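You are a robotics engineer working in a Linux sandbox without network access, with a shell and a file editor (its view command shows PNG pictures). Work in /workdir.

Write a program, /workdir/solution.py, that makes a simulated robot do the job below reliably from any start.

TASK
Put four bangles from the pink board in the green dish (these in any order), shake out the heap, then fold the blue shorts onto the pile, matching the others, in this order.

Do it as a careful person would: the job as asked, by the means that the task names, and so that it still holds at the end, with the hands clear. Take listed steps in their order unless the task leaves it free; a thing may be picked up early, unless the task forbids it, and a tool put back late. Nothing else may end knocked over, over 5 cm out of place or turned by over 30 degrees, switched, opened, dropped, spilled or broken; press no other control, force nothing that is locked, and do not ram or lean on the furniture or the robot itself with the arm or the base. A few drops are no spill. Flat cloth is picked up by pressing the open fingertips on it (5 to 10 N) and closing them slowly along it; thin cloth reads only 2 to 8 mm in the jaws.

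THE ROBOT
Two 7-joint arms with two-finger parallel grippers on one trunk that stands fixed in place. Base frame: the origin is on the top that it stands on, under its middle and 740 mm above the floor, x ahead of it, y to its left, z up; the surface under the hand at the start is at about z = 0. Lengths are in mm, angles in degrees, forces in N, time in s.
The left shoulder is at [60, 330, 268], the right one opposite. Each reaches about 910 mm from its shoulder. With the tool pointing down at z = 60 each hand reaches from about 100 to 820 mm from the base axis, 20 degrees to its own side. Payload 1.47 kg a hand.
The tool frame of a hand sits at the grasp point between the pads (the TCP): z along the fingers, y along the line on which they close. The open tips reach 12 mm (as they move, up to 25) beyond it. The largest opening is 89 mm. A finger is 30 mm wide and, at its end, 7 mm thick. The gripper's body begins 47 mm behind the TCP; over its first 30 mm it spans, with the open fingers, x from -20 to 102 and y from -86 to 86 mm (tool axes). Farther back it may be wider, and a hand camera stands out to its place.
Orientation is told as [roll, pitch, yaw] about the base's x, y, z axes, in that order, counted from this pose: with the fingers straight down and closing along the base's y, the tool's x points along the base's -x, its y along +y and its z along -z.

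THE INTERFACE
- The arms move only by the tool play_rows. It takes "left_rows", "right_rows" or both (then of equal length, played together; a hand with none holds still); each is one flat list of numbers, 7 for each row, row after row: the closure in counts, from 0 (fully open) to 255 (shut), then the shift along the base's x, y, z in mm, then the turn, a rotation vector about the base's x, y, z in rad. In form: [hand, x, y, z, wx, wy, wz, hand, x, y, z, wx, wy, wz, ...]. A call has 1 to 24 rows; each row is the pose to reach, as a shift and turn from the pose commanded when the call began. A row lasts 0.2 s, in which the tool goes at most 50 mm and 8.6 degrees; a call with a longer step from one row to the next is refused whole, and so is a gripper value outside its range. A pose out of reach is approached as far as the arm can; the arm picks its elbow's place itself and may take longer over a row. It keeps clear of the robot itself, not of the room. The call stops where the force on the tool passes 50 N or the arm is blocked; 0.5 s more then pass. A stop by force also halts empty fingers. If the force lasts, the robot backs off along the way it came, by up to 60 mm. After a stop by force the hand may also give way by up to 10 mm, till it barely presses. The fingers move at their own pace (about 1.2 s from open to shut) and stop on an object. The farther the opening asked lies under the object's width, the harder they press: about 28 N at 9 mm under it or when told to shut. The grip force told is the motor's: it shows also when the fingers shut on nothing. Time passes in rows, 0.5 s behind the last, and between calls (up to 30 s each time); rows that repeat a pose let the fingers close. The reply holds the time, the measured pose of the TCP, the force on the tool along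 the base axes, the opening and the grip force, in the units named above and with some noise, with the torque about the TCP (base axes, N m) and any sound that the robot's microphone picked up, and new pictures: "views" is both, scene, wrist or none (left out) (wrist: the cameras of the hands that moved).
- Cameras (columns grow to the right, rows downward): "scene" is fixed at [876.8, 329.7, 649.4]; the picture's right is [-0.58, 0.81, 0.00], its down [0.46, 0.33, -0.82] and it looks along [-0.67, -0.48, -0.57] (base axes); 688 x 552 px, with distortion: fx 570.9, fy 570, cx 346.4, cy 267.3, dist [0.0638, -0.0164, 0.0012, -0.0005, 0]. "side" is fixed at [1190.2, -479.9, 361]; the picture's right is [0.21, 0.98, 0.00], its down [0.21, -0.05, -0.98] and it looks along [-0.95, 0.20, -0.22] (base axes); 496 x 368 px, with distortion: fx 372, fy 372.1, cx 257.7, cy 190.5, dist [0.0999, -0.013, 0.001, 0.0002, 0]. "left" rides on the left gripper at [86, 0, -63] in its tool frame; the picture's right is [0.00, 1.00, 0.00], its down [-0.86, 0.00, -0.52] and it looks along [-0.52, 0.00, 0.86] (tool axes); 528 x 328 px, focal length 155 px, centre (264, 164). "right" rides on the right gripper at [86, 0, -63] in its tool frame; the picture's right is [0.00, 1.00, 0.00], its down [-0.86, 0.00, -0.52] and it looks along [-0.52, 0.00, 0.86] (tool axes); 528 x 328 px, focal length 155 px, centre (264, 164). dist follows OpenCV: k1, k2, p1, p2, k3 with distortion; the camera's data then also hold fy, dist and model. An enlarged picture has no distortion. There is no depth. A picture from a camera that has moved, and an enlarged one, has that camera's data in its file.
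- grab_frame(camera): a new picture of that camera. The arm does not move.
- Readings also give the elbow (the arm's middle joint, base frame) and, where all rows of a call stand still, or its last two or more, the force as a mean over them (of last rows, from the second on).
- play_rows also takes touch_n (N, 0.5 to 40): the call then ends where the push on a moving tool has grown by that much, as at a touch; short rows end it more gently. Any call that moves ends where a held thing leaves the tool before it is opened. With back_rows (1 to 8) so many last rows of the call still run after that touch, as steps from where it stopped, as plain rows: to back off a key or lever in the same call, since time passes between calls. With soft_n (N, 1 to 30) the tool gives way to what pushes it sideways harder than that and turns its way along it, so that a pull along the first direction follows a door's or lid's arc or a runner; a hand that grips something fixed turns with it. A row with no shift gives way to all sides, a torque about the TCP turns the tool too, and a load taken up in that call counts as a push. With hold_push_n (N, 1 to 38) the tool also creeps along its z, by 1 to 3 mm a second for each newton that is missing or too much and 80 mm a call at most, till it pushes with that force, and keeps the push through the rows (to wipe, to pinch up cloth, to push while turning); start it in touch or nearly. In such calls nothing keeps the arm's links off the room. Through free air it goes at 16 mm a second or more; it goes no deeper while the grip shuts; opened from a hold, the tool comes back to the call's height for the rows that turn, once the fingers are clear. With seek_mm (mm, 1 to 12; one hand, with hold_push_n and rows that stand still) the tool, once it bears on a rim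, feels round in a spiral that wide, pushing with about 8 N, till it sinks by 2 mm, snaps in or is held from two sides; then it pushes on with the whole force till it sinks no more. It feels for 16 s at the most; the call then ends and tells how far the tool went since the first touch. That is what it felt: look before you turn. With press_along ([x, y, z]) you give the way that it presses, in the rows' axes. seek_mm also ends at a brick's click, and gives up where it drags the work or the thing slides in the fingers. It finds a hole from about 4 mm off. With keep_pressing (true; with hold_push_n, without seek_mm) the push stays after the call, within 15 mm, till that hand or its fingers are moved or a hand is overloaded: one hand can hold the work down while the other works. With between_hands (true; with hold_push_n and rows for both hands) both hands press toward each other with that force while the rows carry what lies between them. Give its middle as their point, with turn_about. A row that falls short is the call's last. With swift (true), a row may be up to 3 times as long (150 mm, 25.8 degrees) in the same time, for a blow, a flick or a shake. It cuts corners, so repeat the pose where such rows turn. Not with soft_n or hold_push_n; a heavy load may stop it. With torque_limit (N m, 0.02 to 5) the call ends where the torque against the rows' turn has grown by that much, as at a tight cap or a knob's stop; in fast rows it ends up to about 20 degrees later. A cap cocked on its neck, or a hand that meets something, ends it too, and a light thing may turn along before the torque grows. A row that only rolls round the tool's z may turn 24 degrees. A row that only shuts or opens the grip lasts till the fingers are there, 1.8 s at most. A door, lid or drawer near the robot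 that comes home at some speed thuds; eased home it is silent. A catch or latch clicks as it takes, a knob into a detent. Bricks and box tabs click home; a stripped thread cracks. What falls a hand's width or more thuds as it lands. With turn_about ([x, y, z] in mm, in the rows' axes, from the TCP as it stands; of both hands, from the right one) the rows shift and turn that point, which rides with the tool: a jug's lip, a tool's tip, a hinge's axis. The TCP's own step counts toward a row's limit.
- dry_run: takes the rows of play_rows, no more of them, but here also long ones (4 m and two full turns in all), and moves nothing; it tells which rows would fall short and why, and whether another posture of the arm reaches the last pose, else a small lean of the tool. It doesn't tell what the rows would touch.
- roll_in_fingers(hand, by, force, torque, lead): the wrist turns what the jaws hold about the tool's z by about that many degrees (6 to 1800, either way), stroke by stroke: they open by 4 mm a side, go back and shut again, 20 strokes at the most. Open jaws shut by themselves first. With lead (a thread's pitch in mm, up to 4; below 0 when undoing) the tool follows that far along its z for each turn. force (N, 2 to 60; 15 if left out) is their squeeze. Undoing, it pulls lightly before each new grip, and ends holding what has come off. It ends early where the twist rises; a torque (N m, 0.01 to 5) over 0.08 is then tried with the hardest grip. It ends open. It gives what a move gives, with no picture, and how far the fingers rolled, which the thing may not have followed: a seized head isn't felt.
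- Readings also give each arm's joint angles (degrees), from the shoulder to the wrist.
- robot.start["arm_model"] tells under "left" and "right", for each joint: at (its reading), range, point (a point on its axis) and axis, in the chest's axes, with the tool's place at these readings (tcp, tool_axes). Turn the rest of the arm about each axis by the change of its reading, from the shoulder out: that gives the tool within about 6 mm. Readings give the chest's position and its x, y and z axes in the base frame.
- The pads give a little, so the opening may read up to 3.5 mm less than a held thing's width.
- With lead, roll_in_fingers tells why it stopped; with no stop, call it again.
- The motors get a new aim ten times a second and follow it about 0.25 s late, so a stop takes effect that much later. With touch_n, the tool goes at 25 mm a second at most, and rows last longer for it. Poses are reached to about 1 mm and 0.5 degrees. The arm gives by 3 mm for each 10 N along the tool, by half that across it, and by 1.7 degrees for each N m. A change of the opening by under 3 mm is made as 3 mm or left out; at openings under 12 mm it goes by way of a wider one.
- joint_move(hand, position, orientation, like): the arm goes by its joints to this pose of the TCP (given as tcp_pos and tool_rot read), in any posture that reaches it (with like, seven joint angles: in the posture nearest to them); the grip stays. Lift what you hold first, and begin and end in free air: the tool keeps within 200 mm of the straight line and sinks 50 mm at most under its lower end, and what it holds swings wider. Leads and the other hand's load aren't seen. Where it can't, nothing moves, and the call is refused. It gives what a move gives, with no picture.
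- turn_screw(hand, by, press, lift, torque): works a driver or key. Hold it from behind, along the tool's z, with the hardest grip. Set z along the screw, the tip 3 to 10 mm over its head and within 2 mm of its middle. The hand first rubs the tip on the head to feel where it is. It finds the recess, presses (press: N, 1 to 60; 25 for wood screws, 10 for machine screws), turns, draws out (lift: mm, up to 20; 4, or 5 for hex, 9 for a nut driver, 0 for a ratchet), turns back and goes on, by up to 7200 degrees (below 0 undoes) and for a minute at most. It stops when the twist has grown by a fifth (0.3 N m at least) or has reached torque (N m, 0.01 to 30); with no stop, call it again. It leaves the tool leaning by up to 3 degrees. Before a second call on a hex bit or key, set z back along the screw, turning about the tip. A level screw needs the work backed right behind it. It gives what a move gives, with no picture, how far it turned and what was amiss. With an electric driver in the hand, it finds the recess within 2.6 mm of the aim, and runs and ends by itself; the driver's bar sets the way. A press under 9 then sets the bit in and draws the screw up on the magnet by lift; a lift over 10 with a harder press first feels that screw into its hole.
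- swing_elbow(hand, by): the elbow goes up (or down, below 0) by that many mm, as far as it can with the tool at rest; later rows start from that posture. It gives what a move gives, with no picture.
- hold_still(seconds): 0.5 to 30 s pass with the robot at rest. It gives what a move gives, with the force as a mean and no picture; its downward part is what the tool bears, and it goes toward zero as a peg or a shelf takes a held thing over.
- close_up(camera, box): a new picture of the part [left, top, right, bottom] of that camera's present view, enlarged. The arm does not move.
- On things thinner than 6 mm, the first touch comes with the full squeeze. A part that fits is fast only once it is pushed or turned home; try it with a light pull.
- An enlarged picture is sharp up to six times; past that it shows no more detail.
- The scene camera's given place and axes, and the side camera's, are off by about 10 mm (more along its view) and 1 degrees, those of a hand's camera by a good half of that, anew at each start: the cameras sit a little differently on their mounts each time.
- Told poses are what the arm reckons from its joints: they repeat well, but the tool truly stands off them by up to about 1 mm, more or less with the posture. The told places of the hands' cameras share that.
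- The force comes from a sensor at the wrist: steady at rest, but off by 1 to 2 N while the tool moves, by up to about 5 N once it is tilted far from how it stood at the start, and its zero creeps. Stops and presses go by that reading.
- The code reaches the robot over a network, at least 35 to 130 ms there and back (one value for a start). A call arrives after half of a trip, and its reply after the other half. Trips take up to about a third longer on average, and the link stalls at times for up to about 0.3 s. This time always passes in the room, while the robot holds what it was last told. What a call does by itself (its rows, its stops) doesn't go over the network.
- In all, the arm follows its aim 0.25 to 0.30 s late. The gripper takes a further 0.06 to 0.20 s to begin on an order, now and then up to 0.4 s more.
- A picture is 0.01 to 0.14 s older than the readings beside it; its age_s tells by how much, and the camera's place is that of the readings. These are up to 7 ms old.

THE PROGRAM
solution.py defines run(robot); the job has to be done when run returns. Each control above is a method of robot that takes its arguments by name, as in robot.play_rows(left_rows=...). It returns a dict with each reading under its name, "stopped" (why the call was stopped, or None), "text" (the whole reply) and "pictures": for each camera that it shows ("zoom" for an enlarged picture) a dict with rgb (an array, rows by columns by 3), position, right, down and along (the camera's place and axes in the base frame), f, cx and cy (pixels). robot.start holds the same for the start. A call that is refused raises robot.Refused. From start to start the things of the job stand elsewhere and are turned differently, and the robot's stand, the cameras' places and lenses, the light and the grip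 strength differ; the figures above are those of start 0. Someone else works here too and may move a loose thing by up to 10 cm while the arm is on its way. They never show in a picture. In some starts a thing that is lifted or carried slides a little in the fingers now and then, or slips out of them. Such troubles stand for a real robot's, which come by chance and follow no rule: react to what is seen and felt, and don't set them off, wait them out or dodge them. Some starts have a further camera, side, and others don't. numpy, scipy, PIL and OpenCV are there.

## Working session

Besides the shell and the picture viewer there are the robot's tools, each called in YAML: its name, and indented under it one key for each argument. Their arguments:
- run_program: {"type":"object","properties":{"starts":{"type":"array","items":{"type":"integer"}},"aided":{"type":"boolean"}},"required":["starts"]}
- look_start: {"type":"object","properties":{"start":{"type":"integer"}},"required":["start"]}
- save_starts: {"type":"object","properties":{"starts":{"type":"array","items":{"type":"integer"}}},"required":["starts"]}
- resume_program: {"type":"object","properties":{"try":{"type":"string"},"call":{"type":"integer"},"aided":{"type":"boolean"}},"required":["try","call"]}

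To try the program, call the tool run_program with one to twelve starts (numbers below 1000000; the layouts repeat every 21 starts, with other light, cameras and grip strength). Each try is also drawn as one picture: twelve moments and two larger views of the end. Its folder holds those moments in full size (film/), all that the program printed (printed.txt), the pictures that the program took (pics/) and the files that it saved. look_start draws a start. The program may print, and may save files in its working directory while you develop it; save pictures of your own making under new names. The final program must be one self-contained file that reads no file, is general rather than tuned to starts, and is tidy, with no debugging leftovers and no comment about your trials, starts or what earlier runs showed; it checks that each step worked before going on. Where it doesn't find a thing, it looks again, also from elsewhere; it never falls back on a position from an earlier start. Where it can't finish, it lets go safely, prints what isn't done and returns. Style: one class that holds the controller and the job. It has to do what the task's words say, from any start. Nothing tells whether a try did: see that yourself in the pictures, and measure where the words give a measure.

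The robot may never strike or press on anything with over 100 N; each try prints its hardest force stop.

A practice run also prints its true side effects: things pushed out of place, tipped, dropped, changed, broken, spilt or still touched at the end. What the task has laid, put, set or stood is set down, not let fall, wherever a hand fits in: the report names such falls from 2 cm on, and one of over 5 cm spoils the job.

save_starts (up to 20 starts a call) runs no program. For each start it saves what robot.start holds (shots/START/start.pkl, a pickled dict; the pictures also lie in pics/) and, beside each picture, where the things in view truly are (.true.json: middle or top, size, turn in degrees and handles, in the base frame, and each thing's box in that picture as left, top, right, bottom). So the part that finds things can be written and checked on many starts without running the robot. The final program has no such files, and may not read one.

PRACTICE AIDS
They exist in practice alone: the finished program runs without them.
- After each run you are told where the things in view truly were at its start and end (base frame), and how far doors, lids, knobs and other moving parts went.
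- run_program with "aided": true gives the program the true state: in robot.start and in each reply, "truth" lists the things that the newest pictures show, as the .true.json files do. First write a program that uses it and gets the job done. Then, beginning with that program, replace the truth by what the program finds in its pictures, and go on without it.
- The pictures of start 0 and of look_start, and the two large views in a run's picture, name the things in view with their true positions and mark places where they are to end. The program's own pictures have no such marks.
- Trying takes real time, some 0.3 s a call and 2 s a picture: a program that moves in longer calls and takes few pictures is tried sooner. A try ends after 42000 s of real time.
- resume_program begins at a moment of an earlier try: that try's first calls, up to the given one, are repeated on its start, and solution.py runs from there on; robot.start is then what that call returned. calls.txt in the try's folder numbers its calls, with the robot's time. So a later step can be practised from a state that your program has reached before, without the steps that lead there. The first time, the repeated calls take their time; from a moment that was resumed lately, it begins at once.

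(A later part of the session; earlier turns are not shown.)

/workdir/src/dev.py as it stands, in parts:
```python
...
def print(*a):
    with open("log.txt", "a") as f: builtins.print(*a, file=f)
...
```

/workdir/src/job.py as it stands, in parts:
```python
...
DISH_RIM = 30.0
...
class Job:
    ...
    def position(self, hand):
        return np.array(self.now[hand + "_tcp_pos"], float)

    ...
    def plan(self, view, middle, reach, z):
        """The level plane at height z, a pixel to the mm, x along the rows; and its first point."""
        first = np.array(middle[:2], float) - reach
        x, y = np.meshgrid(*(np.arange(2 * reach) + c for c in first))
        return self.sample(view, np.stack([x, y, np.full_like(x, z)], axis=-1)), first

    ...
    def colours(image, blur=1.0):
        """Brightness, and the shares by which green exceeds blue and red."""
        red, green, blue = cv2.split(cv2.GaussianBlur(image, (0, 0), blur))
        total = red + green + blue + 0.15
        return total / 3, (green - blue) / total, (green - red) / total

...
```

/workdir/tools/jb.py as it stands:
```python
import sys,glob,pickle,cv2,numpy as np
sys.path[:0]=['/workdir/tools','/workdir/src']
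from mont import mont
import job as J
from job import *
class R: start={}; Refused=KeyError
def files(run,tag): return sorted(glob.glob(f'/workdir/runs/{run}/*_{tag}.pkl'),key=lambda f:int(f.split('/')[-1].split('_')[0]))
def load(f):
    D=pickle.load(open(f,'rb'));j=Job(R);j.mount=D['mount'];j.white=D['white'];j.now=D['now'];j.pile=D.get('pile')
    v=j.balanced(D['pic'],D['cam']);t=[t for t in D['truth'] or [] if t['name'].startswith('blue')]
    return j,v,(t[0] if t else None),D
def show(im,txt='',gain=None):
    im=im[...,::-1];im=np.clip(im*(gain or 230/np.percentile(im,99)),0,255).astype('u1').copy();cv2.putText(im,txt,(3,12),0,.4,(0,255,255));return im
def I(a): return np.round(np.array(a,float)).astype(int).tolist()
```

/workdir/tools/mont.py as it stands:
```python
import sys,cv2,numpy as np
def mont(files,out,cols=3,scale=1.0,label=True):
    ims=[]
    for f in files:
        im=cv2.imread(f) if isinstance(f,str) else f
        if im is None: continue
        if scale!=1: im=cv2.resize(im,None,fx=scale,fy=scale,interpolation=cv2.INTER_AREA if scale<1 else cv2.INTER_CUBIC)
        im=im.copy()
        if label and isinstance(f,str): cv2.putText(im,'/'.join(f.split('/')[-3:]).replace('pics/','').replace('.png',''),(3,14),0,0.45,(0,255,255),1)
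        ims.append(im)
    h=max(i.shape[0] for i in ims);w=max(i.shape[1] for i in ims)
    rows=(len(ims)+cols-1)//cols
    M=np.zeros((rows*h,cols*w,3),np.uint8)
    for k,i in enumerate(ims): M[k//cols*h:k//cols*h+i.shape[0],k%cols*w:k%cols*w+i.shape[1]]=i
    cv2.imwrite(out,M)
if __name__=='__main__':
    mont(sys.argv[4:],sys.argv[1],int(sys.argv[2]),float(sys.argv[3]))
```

run_program:
  starts: [12,13,14,15,16,17,18,19,20,1,2,3]
  aided: true

```text
start 12: the program ran to its end; ended at 396 s after 274 calls; force stops 0; side effects: none; picture: runs/072_start12/film.png
truly, at the start (base frame, mm): bangle middle [531.0, -229.0, 15.0], turned 29.0 degrees; keep dish top [495.0, 10.0, 10.0], turned 88.0 degrees; bangle middle [419.0, -339.0, 9.0], turned -60.0 degrees; bangle middle [582.0, -120.0, 15.0], turned -165.0 degrees; bangle middle [442.0, -126.0, 15.0], turned -92.0 degrees; blue denim shorts middle [220.0, -822.0, 33.0], its own corners (two of the hem, then the upper outer ends) [[132.0, -859.0, 1.0], [249.0, -879.0, 1.0], [275.0, -817.0, 3.0], [122.0, -725.0, 6.0]], the middle of its top edge [287.0, -741.0, 1.0], 24% lying open; folded cream shorts middle [254.0, -65.0, 34.0], turned 90.0 degrees; folded black shorts middle [264.0, -65.0, 15.0], turned 87.0 degrees; pink board middle [340.0, -75.0, 3.0], turned 88.0 degrees; green dish middle [495.0, 10.0, 19.0], turned 88.0 degrees
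truly, at the end (base frame, mm): bangle middle [527.0, 40.0, 19.0], turned -129.0 degrees; keep dish top [495.0, 10.0, 10.0], turned 88.0 degrees; bangle middle [464.0, 41.0, 19.0], turned -154.0 degrees; bangle middle [524.0, -23.0, 19.0], turned 22.0 degrees; bangle middle [463.0, -21.0, 19.0], turned -60.0 degrees; blue denim shorts middle [259.0, -68.0, 56.0], its own corners (two of the hem, then the upper outer ends) [[186.0, 88.0, 76.0], [203.0, 81.0, 45.0], [134.0, -5.0, 78.0], [114.0, -41.0, 53.0]], the middle of its top edge [119.0, -178.0, 68.0], 30% lying open; folded cream shorts middle [255.0, -65.0, 34.0], turned 90.0 degrees; folded black shorts middle [264.0, -65.0, 15.0], turned 87.0 degrees; yellow wide plug middle [340.0, 355.0, 6.0], turned 90.0 degrees; yellow small plug middle [341.0, 295.0, 6.0], turned 90.0 degrees; white small plug middle [339.0, 409.0, 6.0], turned 90.0 degrees; white wide plug middle [340.0, 469.0, 6.0], turned 90.0 degrees; yellow lead middle [459.0, 325.0, 2.0]; pink board middle [340.0, -75.0, 3.0], turned 88.0 degrees; white lead middle [460.0, 439.0, 2.0]

start 13: the program ran to its end; ended at 399 s after 260 calls; force stops 0; side effects: none; picture: runs/072_start13/film.png
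truly, at the start (base frame, mm): bangle middle [427.0, 5.0, 15.0], turned -83.0 degrees; keep dish top [458.0, 147.0, 10.0], turned 97.0 degrees; bangle middle [528.0, -69.0, 15.0], turned -83.0 degrees; bangle middle [482.0, -272.0, 9.0], turned -159.0 degrees; bangle middle [531.0, 19.0, 15.0], turned 166.0 degrees; blue denim shorts middle [137.0, -642.0, 33.0], its own corners (two of the hem, then the upper outer ends) [[80.0, -719.0, 1.0], [190.0, -677.0, 1.0], [182.0, -611.0, 3.0], [3.0, -608.0, 6.0]], the middle of its top edge [153.0, -539.0, 1.0], 24% lying open; green dish middle [458.0, 147.0, 19.0], turned 97.0 degrees; pink board middle [318.0, 39.0, 3.0], turned 97.0 degrees; folded cream shorts middle [232.0, 36.0, 34.0], turned 98.0 degrees; folded black shorts middle [240.0, 38.0, 15.0], turned 96.0 degrees
truly, at the end (base frame, mm): bangle middle [486.0, 183.0, 19.0], turned -126.0 degrees; keep dish top [458.0, 147.0, 10.0], turned 97.0 degrees; bangle middle [424.0, 175.0, 19.0], turned 168.0 degrees; bangle middle [494.0, 121.0, 19.0], turned -83.0 degrees; bangle middle [432.0, 113.0, 19.0], turned -155.0 degrees; blue denim shorts middle [238.0, 20.0, 57.0], its own corners (two of the hem, then the upper outer ends) [[141.0, 172.0, 60.0], [192.0, 159.0, 45.0], [113.0, 57.0, 70.0], [92.0, 23.0, 53.0]], the middle of its top edge [131.0, -119.0, 72.0], 29% lying open; folded cream shorts middle [232.0, 36.0, 34.0], turned 98.0 degrees; folded black shorts middle [240.0, 38.0, 15.0], turned 96.0 degrees; yellow small plug middle [341.0, 395.0, 6.0], turned 90.0 degrees; yellow wide plug middle [340.0, 455.0, 6.0], turned 90.0 degrees; pink board middle [318.0, 39.0, 3.0], turned 97.0 degrees; yellow lead middle [459.0, 425.0, 2.0]; white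 small plug middle [339.0, 509.0, 6.0], turned 90.0 degrees; green dish middle [458.0, 147.0, 19.0], turned 97.0 degrees; white wide plug middle [340.0, 569.0, 6.0], turned 90.0 degrees
truly, parts that move: pink mailer front wall turns from 90 (shut) to 0 (open) degrees: 0 at the start, 0 to 0 on the way, 0 at the end; pink mailer left front ear turns from 90 (shut) to 0 (open) degrees: -0 at the start, -0 to -0 on the way, -0 at the end; pink mailer right front ear turns from 90 (shut) to 0 (open) degrees: -0 at the start, -0 to -0 on the way, -0 at the end; pink mailer left outer wall turns from 90 (shut) to 0 (open) degrees: 0 at the start, 0 to 0 on the way, 0 at the end; pink mailer right outer wall turns from 90 (shut) to 0 (open) degrees: 0 at the start, 0 to 0 on the way, 0 at the end

start 14: the program ran to its end; ended at 362 s after 240 calls; force stops 0; side effects: none; picture: runs/072_start14/film.png
truly, at the start (base frame, mm): bangle middle [415.0, -108.0, 15.0], turned -94.0 degrees; keep dish top [472.0, 26.0, 10.0], turned 86.0 degrees; bangle middle [448.0, -338.0, 9.0], turned -88.0 degrees; bangle middle [544.0, -106.0, 15.0], turned 93.0 degrees; bangle middle [542.0, -221.0, 14.0], turned 32.0 degrees; blue denim shorts middle [122.0, -752.0, 33.0], its own corners (two of the hem, then the upper outer ends) [[52.0, -817.0, 1.0], [168.0, -797.0, 1.0], [173.0, -730.0, 3.0], [-2.0, -693.0, 6.0]], the middle of its top edge [158.0, -654.0, 1.0], 24% lying open; folded cream shorts middle [230.0, -41.0, 34.0], turned 87.0 degrees; folded black shorts middle [238.0, -43.0, 15.0], turned 85.0 degrees; pink board middle [315.0, -54.0, 3.0], turned 86.0 degrees; green dish middle [472.0, 26.0, 19.0], turned 86.0 degrees
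truly, at the end (base frame, mm): bangle middle [505.0, 56.0, 19.0], turned -136.0 degrees; keep dish top [472.0, 26.0, 10.0], turned 86.0 degrees; bangle middle [444.0, 60.0, 19.0], turned 94.0 degrees; bangle middle [501.0, -7.0, 19.0], turned 30.0 degrees; bangle middle [440.0, -2.0, 19.0], turned -84.0 degrees; blue denim shorts middle [236.0, -49.0, 56.0], its own corners (two of the hem, then the upper outer ends) [[160.0, 106.0, 73.0], [186.0, 103.0, 45.0], [113.0, 19.0, 82.0], [103.0, -6.0, 53.0]], the middle of its top edge [91.0, -154.0, 59.0], 30% lying open; folded cream shorts middle [230.0, -40.0, 34.0], turned 87.0 degrees; folded black shorts middle [238.0, -43.0, 15.0], turned 85.0 degrees; yellow wide plug middle [340.0, 355.0, 6.0], turned 90.0 degrees; yellow small plug middle [341.0, 295.0, 6.0], turned 90.0 degrees; white small plug middle [339.0, 409.0, 6.0], turned 90.0 degrees; white wide plug middle [340.0, 469.0, 6.0], turned 90.0 degrees; yellow lead middle [459.0, 325.0, 2.0]; pink board middle [315.0, -54.0, 3.0], turned 86.0 degrees; white lead middle [460.0, 439.0, 2.0]
truly, parts that move: pink mailer front wall turns from 90 (shut) to 0 (open) degrees: 0 at the start, 0 to 0 on the way, 0 at the end; pink mailer left front ear turns from 90 (shut) to 0 (open) degrees: -0 at the start, -0 to -0 on the way, -0 at the end; pink mailer right front ear turns from 90 (shut) to 0 (open) degrees: -0 at the start, -0 to -0 on the way, -0 at the end

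start 15: the program ran to its end; ended at 527 s after 322 calls; force stops 0; side effects: none; picture: runs/072_start15/film.png
truly, at the start (base frame, mm): bangle middle [551.0, -183.0, 15.0], turned -119.0 degrees; keep dish top [475.0, 39.0, 10.0], turned 91.0 degrees; bangle middle [479.0, -325.0, 9.0], turned 141.0 degrees; bangle middle [515.0, -100.0, 15.0], turned -89.0 degrees; bangle middle [429.0, -100.0, 15.0], turned -89.0 degrees; blue denim shorts middle [214.0, -847.0, 32.0], its own corners (two of the hem, then the upper outer ends) [[151.0, -919.0, 2.0], [265.0, -885.0, 1.0], [262.0, -819.0, 3.0], [84.0, -802.0, 6.0]], the middle of its top edge [239.0, -745.0, 1.0], 24% lying open; green dish middle [475.0, 39.0, 19.0], turned 91.0 degrees; pink board middle [324.0, -53.0, 3.0], turned 91.0 degrees; folded cream shorts middle [239.0, -47.0, 34.0], turned 92.0 degrees; folded black shorts middle [248.0, -44.0, 15.0], turned 89.0 degrees
truly, at the end (base frame, mm): bangle middle [506.0, 70.0, 19.0], turned -87.0 degrees; keep dish top [475.0, 39.0, 10.0], turned 91.0 degrees; bangle middle [443.0, 70.0, 19.0], turned -84.0 degrees; bangle middle [507.0, 8.0, 19.0], turned -123.0 degrees; bangle middle [444.0, 7.0, 19.0], turned 141.0 degrees; blue denim shorts middle [242.0, -55.0, 56.0], its own corners (two of the hem, then the upper outer ends) [[152.0, 105.0, 62.0], [180.0, 94.0, 45.0], [117.0, -2.0, 86.0], [108.0, -23.0, 61.0]], the middle of its top edge [112.0, -158.0, 58.0], 29% lying open; folded cream shorts middle [239.0, -47.0, 34.0], turned 92.0 degrees; folded black shorts middle [248.0, -44.0, 15.0], turned 89.0 degrees; yellow wide plug middle [340.0, 355.0, 6.0], turned 90.0 degrees; yellow small plug middle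 [341.0, 295.0, 6.0], turned 90.0 degrees; white small plug middle [339.0, 409.0, 6.0], turned 90.0 degrees; white wide plug middle [340.0, 469.0, 6.0], turned 90.0 degrees; yellow lead middle [459.0, 325.0, 2.0]; pink board middle [324.0, -53.0, 3.0], turned 91.0 degrees; white lead middle [460.0, 439.0, 2.0]; wiring chart middle [95.0, 623.0, 172.0], turned 89.0 degrees

start 16: the program ran to its end; ended at 518 s after 386 calls; force stops 0; side effects: none; picture: runs/072_start16/film.png
truly, at the start (base frame, mm): bangle middle [429.0, 38.0, 15.0], turned -86.0 degrees; keep dish top [467.0, 179.0, 10.0], turned 94.0 degrees; bangle middle [515.0, 42.0, 15.0], turned -86.0 degrees; bangle middle [413.0, -258.0, 9.0], turned 119.0 degrees; bangle middle [557.0, -37.0, 15.0], turned -143.0 degrees; blue denim shorts middle [230.0, -715.0, 33.0], its own corners (two of the hem, then the upper outer ends) [[137.0, -740.0, 1.0], [250.0, -775.0, 1.0], [285.0, -718.0, 3.0], [146.0, -605.0, 6.0]], the middle of its top edge [307.0, -644.0, 1.0], 24% lying open; green dish middle [467.0, 179.0, 19.0], turned 94.0 degrees; pink board middle [322.0, 78.0, 3.0], turned 94.0 degrees; folded cream shorts middle [236.0, 80.0, 34.0], turned 95.0 degrees; folded black shorts middle [244.0, 84.0, 15.0], turned 93.0 degrees
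truly, at the end (base frame, mm): bangle middle [496.0, 214.0, 19.0], turned -85.0 degrees; keep dish top [467.0, 179.0, 10.0], turned 94.0 degrees; bangle middle [433.0, 209.0, 19.0], turned -85.0 degrees; bangle middle [501.0, 152.0, 19.0], turned -145.0 degrees; bangle middle [437.0, 147.0, 19.0], turned 118.0 degrees; blue denim shorts middle [247.0, 74.0, 57.0], its own corners (two of the hem, then the upper outer ends) [[155.0, 231.0, 64.0], [217.0, 220.0, 45.0], [113.0, 109.0, 76.0], [101.0, 94.0, 55.0]], the middle of its top edge [119.0, -54.0, 63.0], 29% lying open; folded cream shorts middle [236.0, 80.0, 34.0], turned 95.0 degrees; folded black shorts middle [244.0, 84.0, 15.0], turned 93.0 degrees; yellow small plug middle [341.0, 395.0, 6.0], turned 90.0 degrees; yellow wide plug middle [340.0, 455.0, 6.0], turned 90.0 degrees; pink board middle [322.0, 78.0, 3.0], turned 94.0 degrees; yellow lead middle [459.0, 425.0, 2.0]; white small plug middle [339.0, 509.0, 6.0], turned 90.0 degrees; green dish middle [467.0, 179.0, 19.0], turned 94.0 degrees; white wide plug middle [340.0, 569.0, 6.0], turned 90.0 degrees

start 17: the program ran to its end; ended at 315 s after 262 calls; force stops 0; side effects: bangle was dropped, not set down; bangle was let fall 15 cm into its place; picture: runs/072_start17/film.png
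truly, at the start (base frame, mm): bangle middle [439.0, -127.0, 15.0], turned -89.0 degrees; keep dish top [479.0, 94.0, 10.0], turned 91.0 degrees; bangle middle [527.0, -128.0, 15.0], turned -89.0 degrees; bangle middle [520.0, -45.0, 15.0], turned -89.0 degrees; bangle middle [434.0, -45.0, 15.0], turned -89.0 degrees; blue denim shorts middle [236.0, -782.0, 33.0], its own corners (two of the hem, then the upper outer ends) [[180.0, -860.0, 2.0], [290.0, -816.0, 1.0], [281.0, -750.0, 3.0], [102.0, -750.0, 6.0]], the middle of its top edge [251.0, -678.0, 1.0], 24% lying open; green dish middle [479.0, 94.0, 19.0], turned 91.0 degrees; pink board middle [329.0, 1.0, 3.0], turned 91.0 degrees; folded cream shorts middle [243.0, 6.0, 34.0], turned 93.0 degrees; folded black shorts middle [252.0, 10.0, 15.0], turned 90.0 degrees
truly, at the end (base frame, mm): bangle middle [456.0, 271.0, 9.0], turned -67.0 degrees; keep dish top [479.0, 94.0, 10.0], turned 91.0 degrees; bangle middle [511.0, 128.0, 19.0], turned 163.0 degrees; bangle middle [448.0, 126.0, 19.0], turned -80.0 degrees; bangle middle [513.0, 66.0, 19.0], turned -84.0 degrees; blue denim shorts middle [236.0, -782.0, 33.0], its own corners (two of the hem, then the upper outer ends) [[180.0, -860.0, 2.0], [290.0, -816.0, 1.0], [281.0, -750.0, 3.0], [102.0, -750.0, 6.0]], the middle of its top edge [251.0, -678.0, 1.0], 24% lying open; green dish middle [479.0, 94.0, 19.0], turned 91.0 degrees; pink board middle [329.0, 1.0, 3.0], turned 91.0 degrees; folded cream shorts middle [243.0, 6.0, 34.0], turned 93.0 degrees; folded black shorts middle [252.0, 10.0, 15.0], turned 90.0 degrees; yellow small plug middle [341.0, 345.0, 6.0], turned 90.0 degrees; yellow lead middle [459.0, 375.0, 2.0]; yellow wide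 plug middle [340.0, 405.0, 6.0], turned 90.0 degrees; white small plug middle [339.0, 459.0, 6.0], turned 90.0 degrees; white lead middle [460.0, 489.0, 2.0]
truly, parts that move: pink mailer front wall turns from 90 (shut) to 0 (open) degrees: 0 at the start, 0 to 0 on the way, 0 at the end; pink mailer left front ear turns from 90 (shut) to 0 (open) degrees: -0 at the start, -0 to -0 on the way, -0 at the end; pink mailer right front ear turns from 90 (shut) to 0 (open) degrees: -0 at the start, -0 to -0 on the way, -0 at the end; pink mailer left outer wall turns from 90 (shut) to 0 (open) degrees: 0 at the start, 0 to 0 on the way, 0 at the end; pink mailer left wall top turns from 90 (shut) to 0 (open) degrees: 0 at the start, 0 to 0 on the way, 0 at the end

start 18: the program ran to its end; ended at 522 s after 345 calls; force stops 0; side effects: none; picture: runs/072_start18/film.png
truly, at the start (base frame, mm): bangle middle [539.0, -202.0, 15.0], turned -90.0 degrees; keep dish top [497.0, 21.0, 10.0], turned 90.0 degrees; bangle middle [534.0, -119.0, 15.0], turned -90.0 degrees; bangle middle [443.0, -331.0, 9.0], turned 77.0 degrees; bangle middle [448.0, -116.0, 15.0], turned -90.0 degrees; blue denim shorts middle [151.0, -845.0, 33.0], its own corners (two of the hem, then the upper outer ends) [[59.0, -872.0, 1.0], [173.0, -905.0, 1.0], [206.0, -847.0, 3.0], [65.0, -737.0, 6.0]], the middle of its top edge [227.0, -772.0, 1.0], 24% lying open; folded cream shorts middle [259.0, -59.0, 34.0], turned 91.0 degrees; folded black shorts middle [269.0, -58.0, 15.0], turned 88.0 degrees; pink board middle [345.0, -67.0, 3.0], turned 90.0 degrees; green dish middle [497.0, 21.0, 19.0], turned 90.0 degrees
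truly, at the end (base frame, mm): bangle middle [532.0, 54.0, 19.0], turned -136.0 degrees; keep dish top [497.0, 21.0, 10.0], turned 90.0 degrees; bangle middle [469.0, 53.0, 19.0], turned -108.0 degrees; bangle middle [469.0, -9.0, 19.0], turned -89.0 degrees; bangle middle [532.0, -8.0, 19.0], turned 87.0 degrees; blue denim shorts middle [266.0, -72.0, 56.0], its own corners (two of the hem, then the upper outer ends) [[202.0, 83.0, 50.0], [161.0, 63.0, 39.0], [127.0, -37.0, 45.0], [138.0, -29.0, 73.0]], the middle of its top edge [135.0, -200.0, 73.0], 30% lying open; folded cream shorts middle [259.0, -60.0, 34.0], turned 91.0 degrees; folded black shorts middle [269.0, -58.0, 15.0], turned 88.0 degrees; yellow wide plug middle [340.0, 355.0, 6.0], turned 90.0 degrees; yellow small plug middle [341.0, 295.0, 6.0], turned 90.0 degrees; white small plug middle [339.0, 409.0, 6.0], turned 90.0 degrees; pink board middle [345.0, -67.0, 3.0], turned 90.0 degrees; white wide plug middle [340.0, 469.0, 6.0], turned 90.0 degrees; yellow lead middle [459.0, 325.0, 2.0]; white lead middle [460.0, 439.0, 2.0]
truly, parts that move: pink mailer front wall turns from 90 (shut) to 0 (open) degrees: 0 at the start, 0 to 0 on the way, 0 at the end; pink mailer left front ear turns from 90 (shut) to 0 (open) degrees: -0 at the start, -0 to -0 on the way, -0 at the end; pink mailer right front ear turns from 90 (shut) to 0 (open) degrees: -0 at the start, -0 to -0 on the way, -0 at the end

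start 19: the program ran to its end; ended at 425 s after 309 calls; force stops 0; side effects: none; picture: runs/072_start19/film.png
truly, at the start (base frame, mm): bangle middle [524.0, -32.0, 15.0], turned -90.0 degrees; keep dish top [486.0, 108.0, 10.0], turned 90.0 degrees; bangle middle [399.0, -304.0, 9.0], turned 61.0 degrees; bangle middle [528.0, -115.0, 15.0], turned -90.0 degrees; bangle middle [438.0, -30.0, 15.0], turned -90.0 degrees; blue denim shorts middle [224.0, -784.0, 33.0], its own corners (two of the hem, then the upper outer ends) [[132.0, -810.0, 1.0], [245.0, -844.0, 1.0], [279.0, -787.0, 3.0], [140.0, -675.0, 6.0]], the middle of its top edge [300.0, -712.0, 1.0], 24% lying open; folded cream shorts middle [248.0, 26.0, 34.0], turned 91.0 degrees; pink board middle [334.0, 19.0, 3.0], turned 90.0 degrees; folded black shorts middle [258.0, 28.0, 15.0], turned 88.0 degrees; green dish middle [486.0, 108.0, 19.0], turned 90.0 degrees
truly, at the end (base frame, mm): bangle middle [519.0, 140.0, 19.0], turned -90.0 degrees; keep dish top [486.0, 108.0, 10.0], turned 90.0 degrees; bangle middle [456.0, 140.0, 19.0], turned -89.0 degrees; bangle middle [519.0, 77.0, 19.0], turned -93.0 degrees; bangle middle [457.0, 77.0, 19.0], turned 64.0 degrees; blue denim shorts middle [255.0, 13.0, 59.0], its own corners (two of the hem, then the upper outer ends) [[175.0, 168.0, 55.0], [214.0, 135.0, 45.0], [132.0, 68.0, 73.0], [108.0, 35.0, 51.0]], the middle of its top edge [126.0, -108.0, 66.0], 28% lying open; folded cream shorts middle [248.0, 26.0, 34.0], turned 91.0 degrees; folded black shorts middle [258.0, 28.0, 15.0], turned 88.0 degrees; yellow small plug middle [341.0, 345.0, 6.0], turned 90.0 degrees; yellow wide plug middle [340.0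, 405.0, 6.0], turned 90.0 degrees; white small plug middle [339.0, 459.0, 6.0], turned 90.0 degrees; pink board middle [334.0, 19.0, 3.0], turned 90.0 degrees; yellow lead middle [459.0, 375.0, 2.0]; white wide plug middle [340.0, 519.0, 6.0], turned 90.0 degrees; white lead middle [460.0, 489.0, 2.0]

start 20: the program ran to its end; ended at 639 s after 397 calls; force stops 0; side effects: none; picture: runs/072_start20/film.png
truly, at the start (base frame, mm): bangle middle [534.0, -112.0, 15.0], turned -25.0 degrees; keep dish top [485.0, 127.0, 10.0], turned 91.0 degrees; bangle middle [540.0, -4.0, 15.0], turned -39.0 degrees; bangle middle [441.0, -13.0, 15.0], turned -89.0 degrees; bangle middle [403.0, -306.0, 9.0], turned 179.0 degrees; blue denim shorts middle [147.0, -744.0, 33.0], its own corners (two of the hem, then the upper outer ends) [[56.0, -776.0, 1.0], [172.0, -802.0, 1.0], [202.0, -743.0, 3.0], [55.0, -641.0, 6.0]], the middle of its top edge [218.0, -667.0, 1.0], 24% lying open; folded cream shorts middle [250.0, 38.0, 34.0], turned 93.0 degrees; folded black shorts middle [259.0, 42.0, 15.0], turned 90.0 degrees; pink board middle [336.0, 33.0, 3.0], turned 91.0 degrees; green dish middle [485.0, 127.0, 19.0], turned 91.0 degrees
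truly, at the end (base frame, mm): bangle middle [517.0, 160.0, 19.0], turned -36.0 degrees; keep dish top [485.0, 127.0, 10.0], turned 91.0 degrees; bangle middle [454.0, 158.0, 19.0], turned -88.0 degrees; bangle middle [518.0, 98.0, 19.0], turned -27.0 degrees; bangle middle [456.0, 96.0, 19.0], turned -178.0 degrees; blue denim shorts middle [250.0, 30.0, 58.0], its own corners (two of the hem, then the upper outer ends) [[174.0, 177.0, 47.0], [125.0, 117.0, 60.0], [125.0, 67.0, 51.0], [137.0, 46.0, 71.0]], the middle of its top edge [136.0, -104.0, 61.0], 29% lying open; folded cream shorts middle [250.0, 38.0, 34.0], turned 93.0 degrees; folded black shorts middle [259.0, 42.0, 15.0], turned 90.0 degrees; yellow small plug middle [341.0, 345.0, 6.0], turned 90.0 degrees; yellow wide plug middle [340.0, 405.0, 6.0], turned 90.0 degrees; white small plug middle [339.0, 459.0, 6.0], turned 90.0 degrees; pink board middle [336.0, 33.0, 3.0], turned 91.0 degrees; yellow lead middle [459.0, 375.0, 2.0]; white wide plug middle [340.0, 519.0, 6.0], turned 90.0 degrees; white lead middle [460.0, 489.0, 2.0]; green dish middle [485.0, 127.0, 19.0], turned 91.0 degrees
truly, parts that move: pink mailer front wall turns from 90 (shut) to 0 (open) degrees: 0 at the start, 0 to 0 on the way, 0 at the end; pink mailer right front ear turns from 90 (shut) to 0 (open) degrees: -0 at the start, -0 to -0 on the way, -0 at the end; pink mailer left front ear turns from 90 (shut) to 0 (open) degrees: -0 at the start, -0 to -0 on the way, -0 at the end

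start 1: the program ran to its end; ended at 932 s after 719 calls; force stops 0; side effects: none; picture: runs/072_start1/film.png
truly, at the start (base frame, mm): bangle middle [553.0, -103.0, 13.0], turned 87.0 degrees; keep dish top [471.0, 159.0, 10.0], turned 89.0 degrees; bangle middle [424.0, -61.0, 15.0], turned -91.0 degrees; bangle middle [507.0, 18.0, 15.0], turned -91.0 degrees; bangle middle [421.0, 22.0, 15.0], turned -91.0 degrees; blue denim shorts middle [241.0, -706.0, 33.0], its own corners (two of the hem, then the upper outer ends) [[173.0, -774.0, 1.0], [288.0, -748.0, 1.0], [290.0, -682.0, 3.0], [114.0, -652.0, 6.0]], the middle of its top edge [272.0, -606.0, 1.0], 24% lying open; folded cream shorts middle [232.0, 80.0, 34.0], turned 90.0 degrees; folded black shorts middle [242.0, 81.0, 15.0], turned 88.0 degrees; pink board middle [318.0, 71.0, 3.0], turned 89.0 degrees; green dish middle [471.0, 159.0, 19.0], turned 89.0 degrees
truly, at the end (base frame, mm): bangle middle [503.0, 188.0, 19.0], turned -88.0 degrees; keep dish top [471.0, 159.0, 10.0], turned 89.0 degrees; bangle middle [441.0, 190.0, 19.0], turned -104.0 degrees; bangle middle [502.0, 125.0, 19.0], turned -51.0 degrees; bangle middle [439.0, 127.0, 19.0], turned 80.0 degrees; blue denim shorts middle [206.0, -538.0, 16.0], its own corners (two of the hem, then the upper outer ends) [[417.0, -318.0, 16.0], [47.0, -754.0, 24.0], [291.0, -667.0, 2.0], [229.0, -483.0, 2.0]], the middle of its top edge [307.0, -502.0, 2.0], 42% lying open; yellow small plug middle [341.0, 395.0, 6.0], turned 90.0 degrees; yellow wide plug middle [340.0, 455.0, 6.0], turned 90.0 degrees; yellow lead middle [459.0, 425.0, 2.0]; white small plug middle [339.0, 509.0, 6.0], turned 90.0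 degrees; green dish middle [471.0, 159.0, 19.0], turned 89.0 degrees; folded cream shorts middle [232.0, 80.0, 34.0], turned 90.0 degrees
truly, parts that move: pink mailer front wall turns from 90 (shut) to 0 (open) degrees: 0 at the start, 0 to 0 on the way, 0 at the end; pink mailer right front ear turns from 90 (shut) to 0 (open) degrees: -0 at the start, -0 to -0 on the way, -0 at the end; pink mailer left front ear turns from 90 (shut) to 0 (open) degrees: -0 at the start, -0 to -0 on the way, -0 at the end; pink mailer left outer wall turns from 90 (shut) to 0 (open) degrees: 0 at the start, 0 to 0 on the way, 0 at the end; pink mailer left wall top turns from 90 (shut) to 0 (open) degrees: 0 at the start, 0 to 0 on the way, 0 at the end; pink mailer left inner wall turns from 90 (shut) to 0 (open) degrees: 0 at the start, 0 to 0 on the way, 0 at the end

start 2: the program ran to its end; ended at 909 s after 571 calls; force stops 0; side effects: none; picture: runs/072_start2/film.png
truly, at the start (base frame, mm): bangle middle [571.0, -136.0, 15.0], turned -28.0 degrees; keep dish top [486.0, -1.0, 10.0], turned 91.0 degrees; bangle middle [531.0, -223.0, 15.0], turned -89.0 degrees; bangle middle [472.0, -364.0, 9.0], turned -30.0 degrees; bangle middle [439.0, -139.0, 15.0], turned -89.0 degrees; blue denim shorts middle [248.0, -807.0, 33.0], its own corners (two of the hem, then the upper outer ends) [[186.0, -879.0, 1.0], [300.0, -845.0, 1.0], [296.0, -778.0, 3.0], [117.0, -763.0, 6.0]], the middle of its top edge [272.0, -704.0, 1.0], 24% lying open; green dish middle [486.0, -1.0, 19.0], turned 91.0 degrees; pink board middle [335.0, -92.0, 3.0], turned 91.0 degrees; folded cream shorts middle [249.0, -86.0, 34.0], turned 92.0 degrees; folded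 black shorts middle [259.0, -83.0, 15.0], turned 89.0 degrees
truly, at the end (base frame, mm): bangle middle [517.0, 31.0, 19.0], turned -130.0 degrees; keep dish top [486.0, -1.0, 10.0], turned 91.0 degrees; bangle middle [455.0, 31.0, 19.0], turned -27.0 degrees; bangle middle [518.0, -32.0, 19.0], turned -89.0 degrees; bangle middle [455.0, -33.0, 19.0], turned -30.0 degrees; blue denim shorts middle [257.0, -91.0, 56.0], its own corners (two of the hem, then the upper outer ends) [[184.0, 70.0, 67.0], [201.0, 41.0, 45.0], [136.0, -33.0, 76.0], [114.0, -71.0, 48.0]], the middle of its top edge [130.0, -205.0, 73.0], 29% lying open; folded cream shorts middle [249.0, -87.0, 34.0], turned 92.0 degrees; folded black shorts middle [259.0, -83.0, 15.0], turned 89.0 degrees; yellow wide plug middle [340.0, 355.0, 6.0], turned 90.0 degrees; yellow small plug middle [341.0, 295.0, 6.0], turned 90.0 degrees; white small plug middle [339.0, 409.0, 6.0], turned 90.0 degrees; pink board middle [335.0, -93.0, 3.0], turned 91.0 degrees; white wide plug middle [340.0, 469.0, 6.0], turned 90.0 degrees; yellow lead middle [459.0, 325.0, 2.0]; white lead middle [460.0, 439.0, 2.0]
truly, parts that move: pink mailer left front ear turns from 90 (shut) to 0 (open) degrees: -0 at the start, -0 to -0 on the way, -0 at the end; pink mailer front wall turns from 90 (shut) to 0 (open) degrees: 0 at the start, 0 to 0 on the way, 0 at the end; pink mailer right front ear turns from 90 (shut) to 0 (open) degrees: -0 at the start, -0 to -0 on the way, -0 at the end

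start 3: the program ran to its end; ended at 951 s after 649 calls; force stops 0; side effects: none; picture: runs/072_start3/film.png
truly, at the start (base frame, mm): bangle middle [527.0, -122.0, 15.0], turned 119.0 degrees; keep dish top [482.0, 121.0, 10.0], turned 87.0 degrees; bangle middle [543.0, -23.0, 15.0], turned 15.0 degrees; bangle middle [427.0, -14.0, 15.0], turned -93.0 degrees; bangle middle [426.0, -96.0, 15.0], turned -93.0 degrees; blue denim shorts middle [143.0, -727.0, 33.0], its own corners (two of the hem, then the upper outer ends) [[99.0, -812.0, 2.0], [201.0, -752.0, 1.0], [182.0, -689.0, 3.0], [5.0, -715.0, 6.0]], the middle of its top edge [142.0, -622.0, 1.0], 24% lying open; green dish middle [482.0, 121.0, 19.0], turned 87.0 degrees; pink board middle [326.0, 40.0, 3.0], turned 87.0 degrees; folded cream shorts middle [241.0, 52.0, 34.0], turned 88.0 degrees; folded black shorts middle [249.0, 50.0, 15.0], turned 85.0 degrees
truly, at the end (base frame, mm): bangle middle [516.0, 151.0, 19.0], turned 165.0 degrees; keep dish top [482.0, 121.0, 10.0], turned 87.0 degrees; bangle middle [454.0, 155.0, 19.0], turned 17.0 degrees; bangle middle [513.0, 89.0, 19.0], turned -52.0 degrees; bangle middle [451.0, 92.0, 19.0], turned 119.0 degrees; blue denim shorts middle [225.0, -636.0, 11.0], its own corners (two of the hem, then the upper outer ends) [[550.0, -583.0, 7.0], [273.0, -572.0, 2.0], [-48.0, -743.0, 16.0], [110.0, -486.0, 2.0]], the middle of its top edge [25.0, -617.0, 2.0], 56% lying open; yellow small plug middle [341.0, 395.0, 6.0], turned 90.0 degrees; yellow wide plug middle [340.0, 455.0, 6.0], turned 90.0 degrees; yellow lead middle [459.0, 425.0, 2.0]; white small plug middle [339.0, 509.0, 6.0], turned 90.0 degrees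; white wide plug middle [340.0, 569.0, 6.0], turned 90.0 degrees; green dish middle [482.0, 121.0, 19.0], turned 87.0 degrees
```

```bash
cd /workdir; cp src/job_069.py solution.py; sed -E 's/ q\[[^]]*\]//g' runs/072_start17/log.txt | cut -c1-230 | head -80; cat runs/072_start17/printed.txt | tail -5; ls runs/072_start17
```

```text
  joint_move left [34, 12, 9, 89, -2, 79, -137] -> [2, -39, -1, 125, -1, 94, -119] None
  joint_move left [2, -39, -1, 125, -1, 94, -119] -> [2, -39, -1, 125, -1, 94, -119] None
  joint_move right [2, -43, 18, 143, 2, 69, 45] -> [56, -17, 4, 113, -10, 76, 52] None
  mount [ 5.4  0.6 -0.7 -0.2 -0.  -0.4] cpu 1.0
  joint_move right [60, -8, -36, 128, 9, 51, -61] -> [48, 6, -2, 125, 0, 35, 0] None
  dish [2, 2] stored []
  rings err [[1, 2], [2, 3], [0, 2], [2, 3]] pile err ([-4, 3], np.float64(-0.9))
   jaws (0.0,) at [503, -64, 38] 30.0
  STOP stopped in row 4 (right hand): the held thing left the tool; the commanded pose is now the measured one
with a bangle: stopped in row 4 (right hand): the held thing left the tool; the commanded pose is now the measured one
  opening #25 t=32 | r p[495, 110, 211] f[0, 0, 0] g0.0/23
  dish [1, 2] stored []
   jaws (0.0,) at [456, -56, 38] 30.4
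   jaws (20.0,) at [494, 110, 43] 7.6
  dish [1, 2] stored [[35, 36]]
   jaws (0.0,) at [456, -148, 38] 30.0
   jaws (20.0,) at [466, 109, 42] 7.6
  dish [2, 2] stored [[35, 36], [-32, 34]]
   jaws (0.0,) at [509, -109, 38] 30.0
   jaws (20.0,) at [495, 83, 41] 7.6
  dish [2, 2] stored [[37, -30], [35, 36], [-32, 34]]
  joint_move right [29, -40, -3, 142, -14, 71, 61] -> [55, -18, 5, 113, -10, 76, 51] None
  joint_move right [59, -8, -35, 128, 9, 51, -62] -> [50, 6, -5, 124, 1, 36, 0] None
  dish [2, 2] stored [[37, -29], [35, 36], [-32, 34]]
  rings err [] pile err ([-4, 3], np.float64(-0.9))
  joint_move right [26, -40, 0, 142, -12, 70, 59] -> [55, -18, 4, 113, -9, 76, 51] None
  joint_move right [60, -8, -36, 128, 9, 50, -62] -> [48, 6, -2, 125, 0, 36, 0] None
  dish [1, 2] stored [[37, -29], [35, 36], [-32, 34]]
  rings err [] pile err ([-4, 3], np.float64(-0.9))
  joint_move right [26, -40, 0, 142, -12, 70, 59] -> [55, -18, 5, 113, -10, 76, 52] None
  joint_move right [60, -8, -36, 128, 9, 51, -61] -> [48, 6, -3, 125, 0, 35, 0] None
  dish [1, 2] stored [[37, -29], [35, 36], [-32, 34]]
  rings err [] pile err ([-4, 3], np.float64(-0.9))
  joint_move right [26, -40, -1, 142, -12, 70, 59] -> [55, -17, 5, 113, -10, 76, 52] None
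  joint_move right [59, -8, -35, 128, 9, 51, -62] -> [46, 6, -1, 124, 0, 36, 0] None
  dish [1, 2] stored [[37, -29], [35, 36], [-32, 34]]
  rings err [] pile err ([-4, 3], np.float64(-0.9))
  joint_move right [25, -40, 0, 142, -12, 70, 58] -> [56, -18, 5, 113, -10, 76, 52] None
  joint_move right [60, -8, -36, 128, 10, 51, -62] -> [47, 6, -2, 125, 0, 36, 0] None
  dish [2, 2] stored [[37, -29], [35, 36], [-32, 34]]
  rings err [] pile err ([-4, 3], np.float64(-0.9))
  joint_move right [26, -40, 0, 142, -12, 70, 58] -> [55, -18, 4, 113, -10, 76, 51] None
  joint_move right [60, -8, -36, 128, 9, 51, -62] -> [47, 6, -2, 124, 0, 36, 0] None
  dish [2, 2] stored [[37, -29], [35, 36], [-32, 34]]
  rings err [] pile err ([-4, 3], np.float64(-0.9))
  joint_move right [26, -40, 0, 142, -13, 70, 59] -> [56, -17, 4, 113, -10, 76, 51] None
  joint_move right [60, -8, -36, 128, 9, 51, -61] -> [48, 6, -3, 124, 0, 36, 0] None
  dish [1, 2] stored [[37, -29], [35, 36], [-32, 34]]
  rings err [] pile err ([-4, 3], np.float64(-0.9))
  joint_move right [26, -40, -1, 142, -13, 70, 59] -> [55, -18, 5, 113, -10, 76, 51] None
  joint_move right [59, -8, -36, 128, 9, 51, -62] -> [48, 6, -2, 125, 1, 36, -1] None
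  dish [1, 2] stored [[37, -29], [35, 36], [-32, 34]]
  rings err [] pile err ([-4, 3], np.float64(-0.9))
  joint_move right [26, -40, -1, 142, -12, 70, 59] -> [56, -18, 4, 113, -10, 76, 51] None
  joint_move right [60, -8, -36, 128, 9, 51, -62] -> [47, 6, -2, 124, 0, 36, -1] None
  dish [1, 2] stored [[37, -29], [35, 36], [-32, 34]]
  rings err [] pile err ([-4, 3], np.float64(-0.9))
  joint_move right [26, -40, 0, 142, -12, 70, 59] -> [56, -18, 4, 113, -10, 76, 52] None
  joint_move right [60, -8, -36, 128, 9, 51, -61] -> [45, 6, 0, 125, 0, 35, 0] None
  dish [2, 2] stored [[37, -29], [35, 36], [-32, 34]]
  rings err [] pile err ([-4, 3], np.float64(-0.9))
  joint_move right [26, -40, 0, 142, -12, 70, 58] -> [55, -18, 5, 113, -10, 76, 52] None
  joint_move right [59, -8, -35, 128, 9, 51, -61] -> [49, 6, -3, 125, 0, 36, 0] None
  dish [2, 2] stored [[37, -29], [35, 36], [-32, 34]]
  rings err [] pile err ([-4, 3], np.float64(-0.9))
  joint_move right [26, -40, -1, 142, -12, 70, 59] -> [56, -17, 5, 113, -10, 76, 52] None
  joint_move right [60, -8, -36, 128, 9, 50, -61] -> [48, 6, -3, 125, 0, 36, 0] None
  dish [2, 2] stored [[37, -29], [35, 36], [-32, 34]]
  rings err [] pile err ([-4, 3], np.float64(-0.9))
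  joint_move right [26, -41, 0, 142, -12, 70, 59] -> [56, -18, 4, 113, -10, 76, 52] None
  joint_move right [60, -8, -36, 128, 9, 51, -61] -> [48, 6, -3, 124, 0, 36, 0] None
  dish [1, 2] stored [[37, -29], [35, 36], [-32, 34]]
  rings err [] pile err ([-4, 3], np.float64(-0.9))
  joint_move right [26, -41, -1, 143, -12, 70, 59] -> [56, -18, 4, 113, -10, 76, 52] None
  joint_move right [60, -8, -36, 128, 9, 51, -61] -> [49, 6, -4, 125, 1, 35, -1] None
  dish [1, 2] stored [[37, -29], [35, 36], [-32, 34]]
  rings err [] pile err ([-4, 3], np.float64(-0.9))
  joint_move right [25, -40, 0, 142, -12, 70, 58] -> [55, -18, 4, 113, -10, 76, 51] None
  joint_move right [60, -8, -36, 128, 9, 51, -62] -> [47, 6, -2, 125, 0, 36, 0] None
  dish [1, 2] stored [[37, -29], [35, 36], [-32, 34]]
01_.pkl
02_survey.pkl
03_survey.pkl
04_survey.pkl
05_survey.pkl
06_survey.pkl
07_take_bangle.pkl
08_set_bangle.pkl
09_store_bangles.pkl
100_survey.pkl
101_survey.pkl
102_survey.pkl
103_survey.pkl
104_.pkl
10_store_bangles.pkl
11_take_bangle.pkl
12_set_bangle.pkl
13_set_bangle.pkl
14_store_bangles.pkl
15_store_bangles.pkl
16_take_bangle.pkl
17_set_bangle.pkl
18_store_bangles.pkl
19_store_bangles.pkl
20_take_bangle.pkl
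21_set_bangle.pkl
22_store_bangles.pkl
23_store_bangles.pkl
24_survey.pkl
25_survey.pkl
26_survey.pkl
27_survey.pkl
28_survey.pkl
29_survey.pkl
30_survey.pkl
31_survey.pkl
32_survey.pkl
33_survey.pkl
34_survey.pkl
35_survey.pkl
36_survey.pkl
37_survey.pkl
38_survey.pkl
39_survey.pkl
40_survey.pkl
41_survey.pkl
42_survey.pkl
43_survey.pkl
44_survey.pkl
45_survey.pkl
46_survey.pkl
47_survey.pkl
48_survey.pkl
49_survey.pkl
50_survey.pkl
51_survey.pkl
52_survey.pkl
53_survey.pkl
54_survey.pkl
55_survey.pkl
56_survey.pkl
57_survey.pkl
58_survey.pkl
59_survey.pkl
60_survey.pkl
61_survey.pkl
62_survey.pkl
63_survey.pkl
64_survey.pkl
65_survey.pkl
66_survey.pkl
67_survey.pkl
68_survey.pkl
69_survey.pkl
70_survey.pkl
71_survey.pkl
72_survey.pkl
73_survey.pkl
74_survey.pkl
75_survey.pkl
76_survey.pkl
77_survey.pkl
78_survey.pkl
79_survey.pkl
80_survey.pkl
81_survey.pkl
82_survey.pkl
83_survey.pkl
84_survey.pkl
85_survey.pkl
86_survey.pkl
87_survey.pkl
88_survey.pkl
89_survey.pkl
90_survey.pkl
91_survey.pkl
92_survey.pkl
93_survey.pkl
94_survey.pkl
95_survey.pkl
96_survey.pkl
97_survey.pkl
98_survey.pkl
99_survey.pkl
calls.txt
film
film.png
log.txt
pics
printed.txt
solution.py
```

View /workdir/runs/072_start17/film.png

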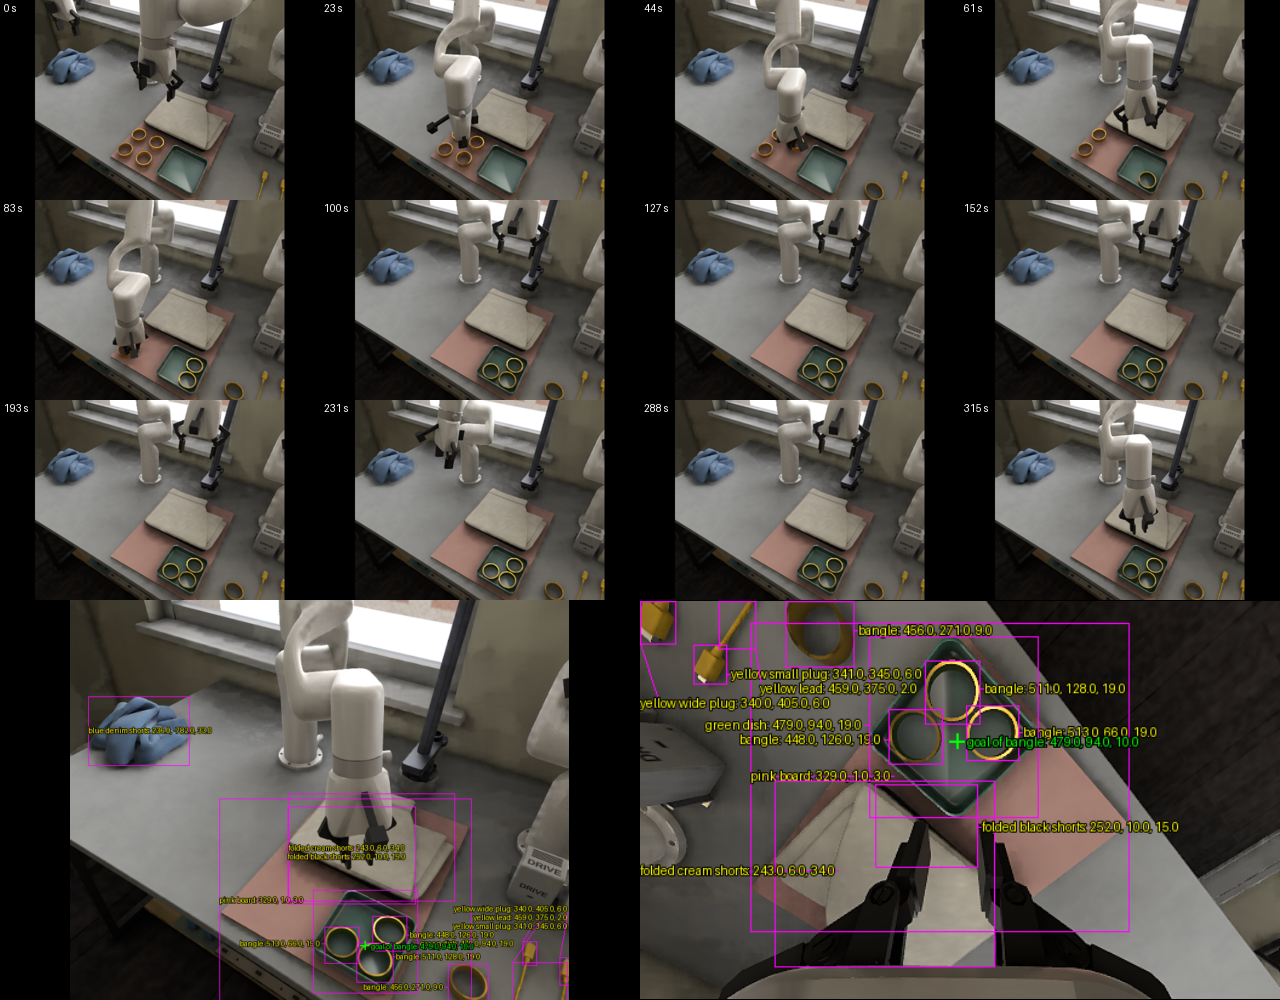

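```bash
cd /workdir; cat > tmp/e3.py <<'E'
import sys;sys.path[:0]=['/workdir/tools']
from jb import *
import collections
out=[];n=0;hi=collections.Counter()
for d in sorted(glob.glob('runs/05[2]_*')+glob.glob('runs/06[2348]_*')+glob.glob('runs/07[12]_*')):
    F=files(d[5:],'set_bangle')
    for k,f in enumerate(F):
        D=pickle.load(open(f,'rb'));z=D['now']['right_tcp_pos'][2]
        if z<120: n+=1; continue
        hi[d[5:]]+=1
        j,v,t,_=load(F[k-1]);p=j.position('right');im,first=j.plan(v,p,150,DISH_RIM)
        light,ob,orr=j.colours(im);g=((orr>.035)&(ob>-.005)&(light>.16)).astype('u1');g=cv2.morphologyEx(g,cv2.MORPH_OPEN,np.ones((3,3),'u1'))
        s=show(im,d[5:]);cv2.drawContours(s,cv2.findContours(g,cv2.RETR_LIST,1)[0],-1,(0,0,255),1);out.append(s)
print(n,dict(hi));mont(out[:15],'tmp/a.png',5)
E
python3 tmp/e3.py
```

```text
248 {'052_start21': 4, '052_start22': 4, '052_start25': 2, '052_start27': 4, '052_start31': 4, '052_start32': 3, '052_start33': 4, '052_start34': 4, '052_start35': 3, '052_start36': 3, '052_start37': 4, '052_start38': 4, '062_start39': 3, '062_start40': 2, '062_start44': 2, '062_start45': 2, '062_start47': 4, '062_start48': 4, '062_start49': 4, '062_start50': 4, '062_start51': 4, '062_start53': 4, '062_start55': 3, '062_start56': 3, '063_start0': 4, '063_start12': 3, '063_start3': 4, '063_start5': 4, '063_start7': 3, '063_start9': 4, '064_start12': 4, '064_start3': 4, '064_start5': 4, '064_start7': 3, '064_start9': 4, '068_start12': 4, '068_start3': 4, '068_start5': 3, '071_start0': 4, '071_start1': 4, '071_start10': 3, '071_start11': 1, '071_start2': 4, '071_start3': 4, '071_start4': 4, '071_start5': 4, '071_start6': 4, '071_start7': 3, '071_start8': 1, '071_start9': 4, '072_start1': 4, '072_start12': 4, '072_start13': 4, '072_start14':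 2, '072_start15': 4, '072_start16': 2, '072_start17': 1, '072_start18': 3, '072_start19': 3, '072_start2': 4, '072_start20': 4, '072_start3': 4}
```

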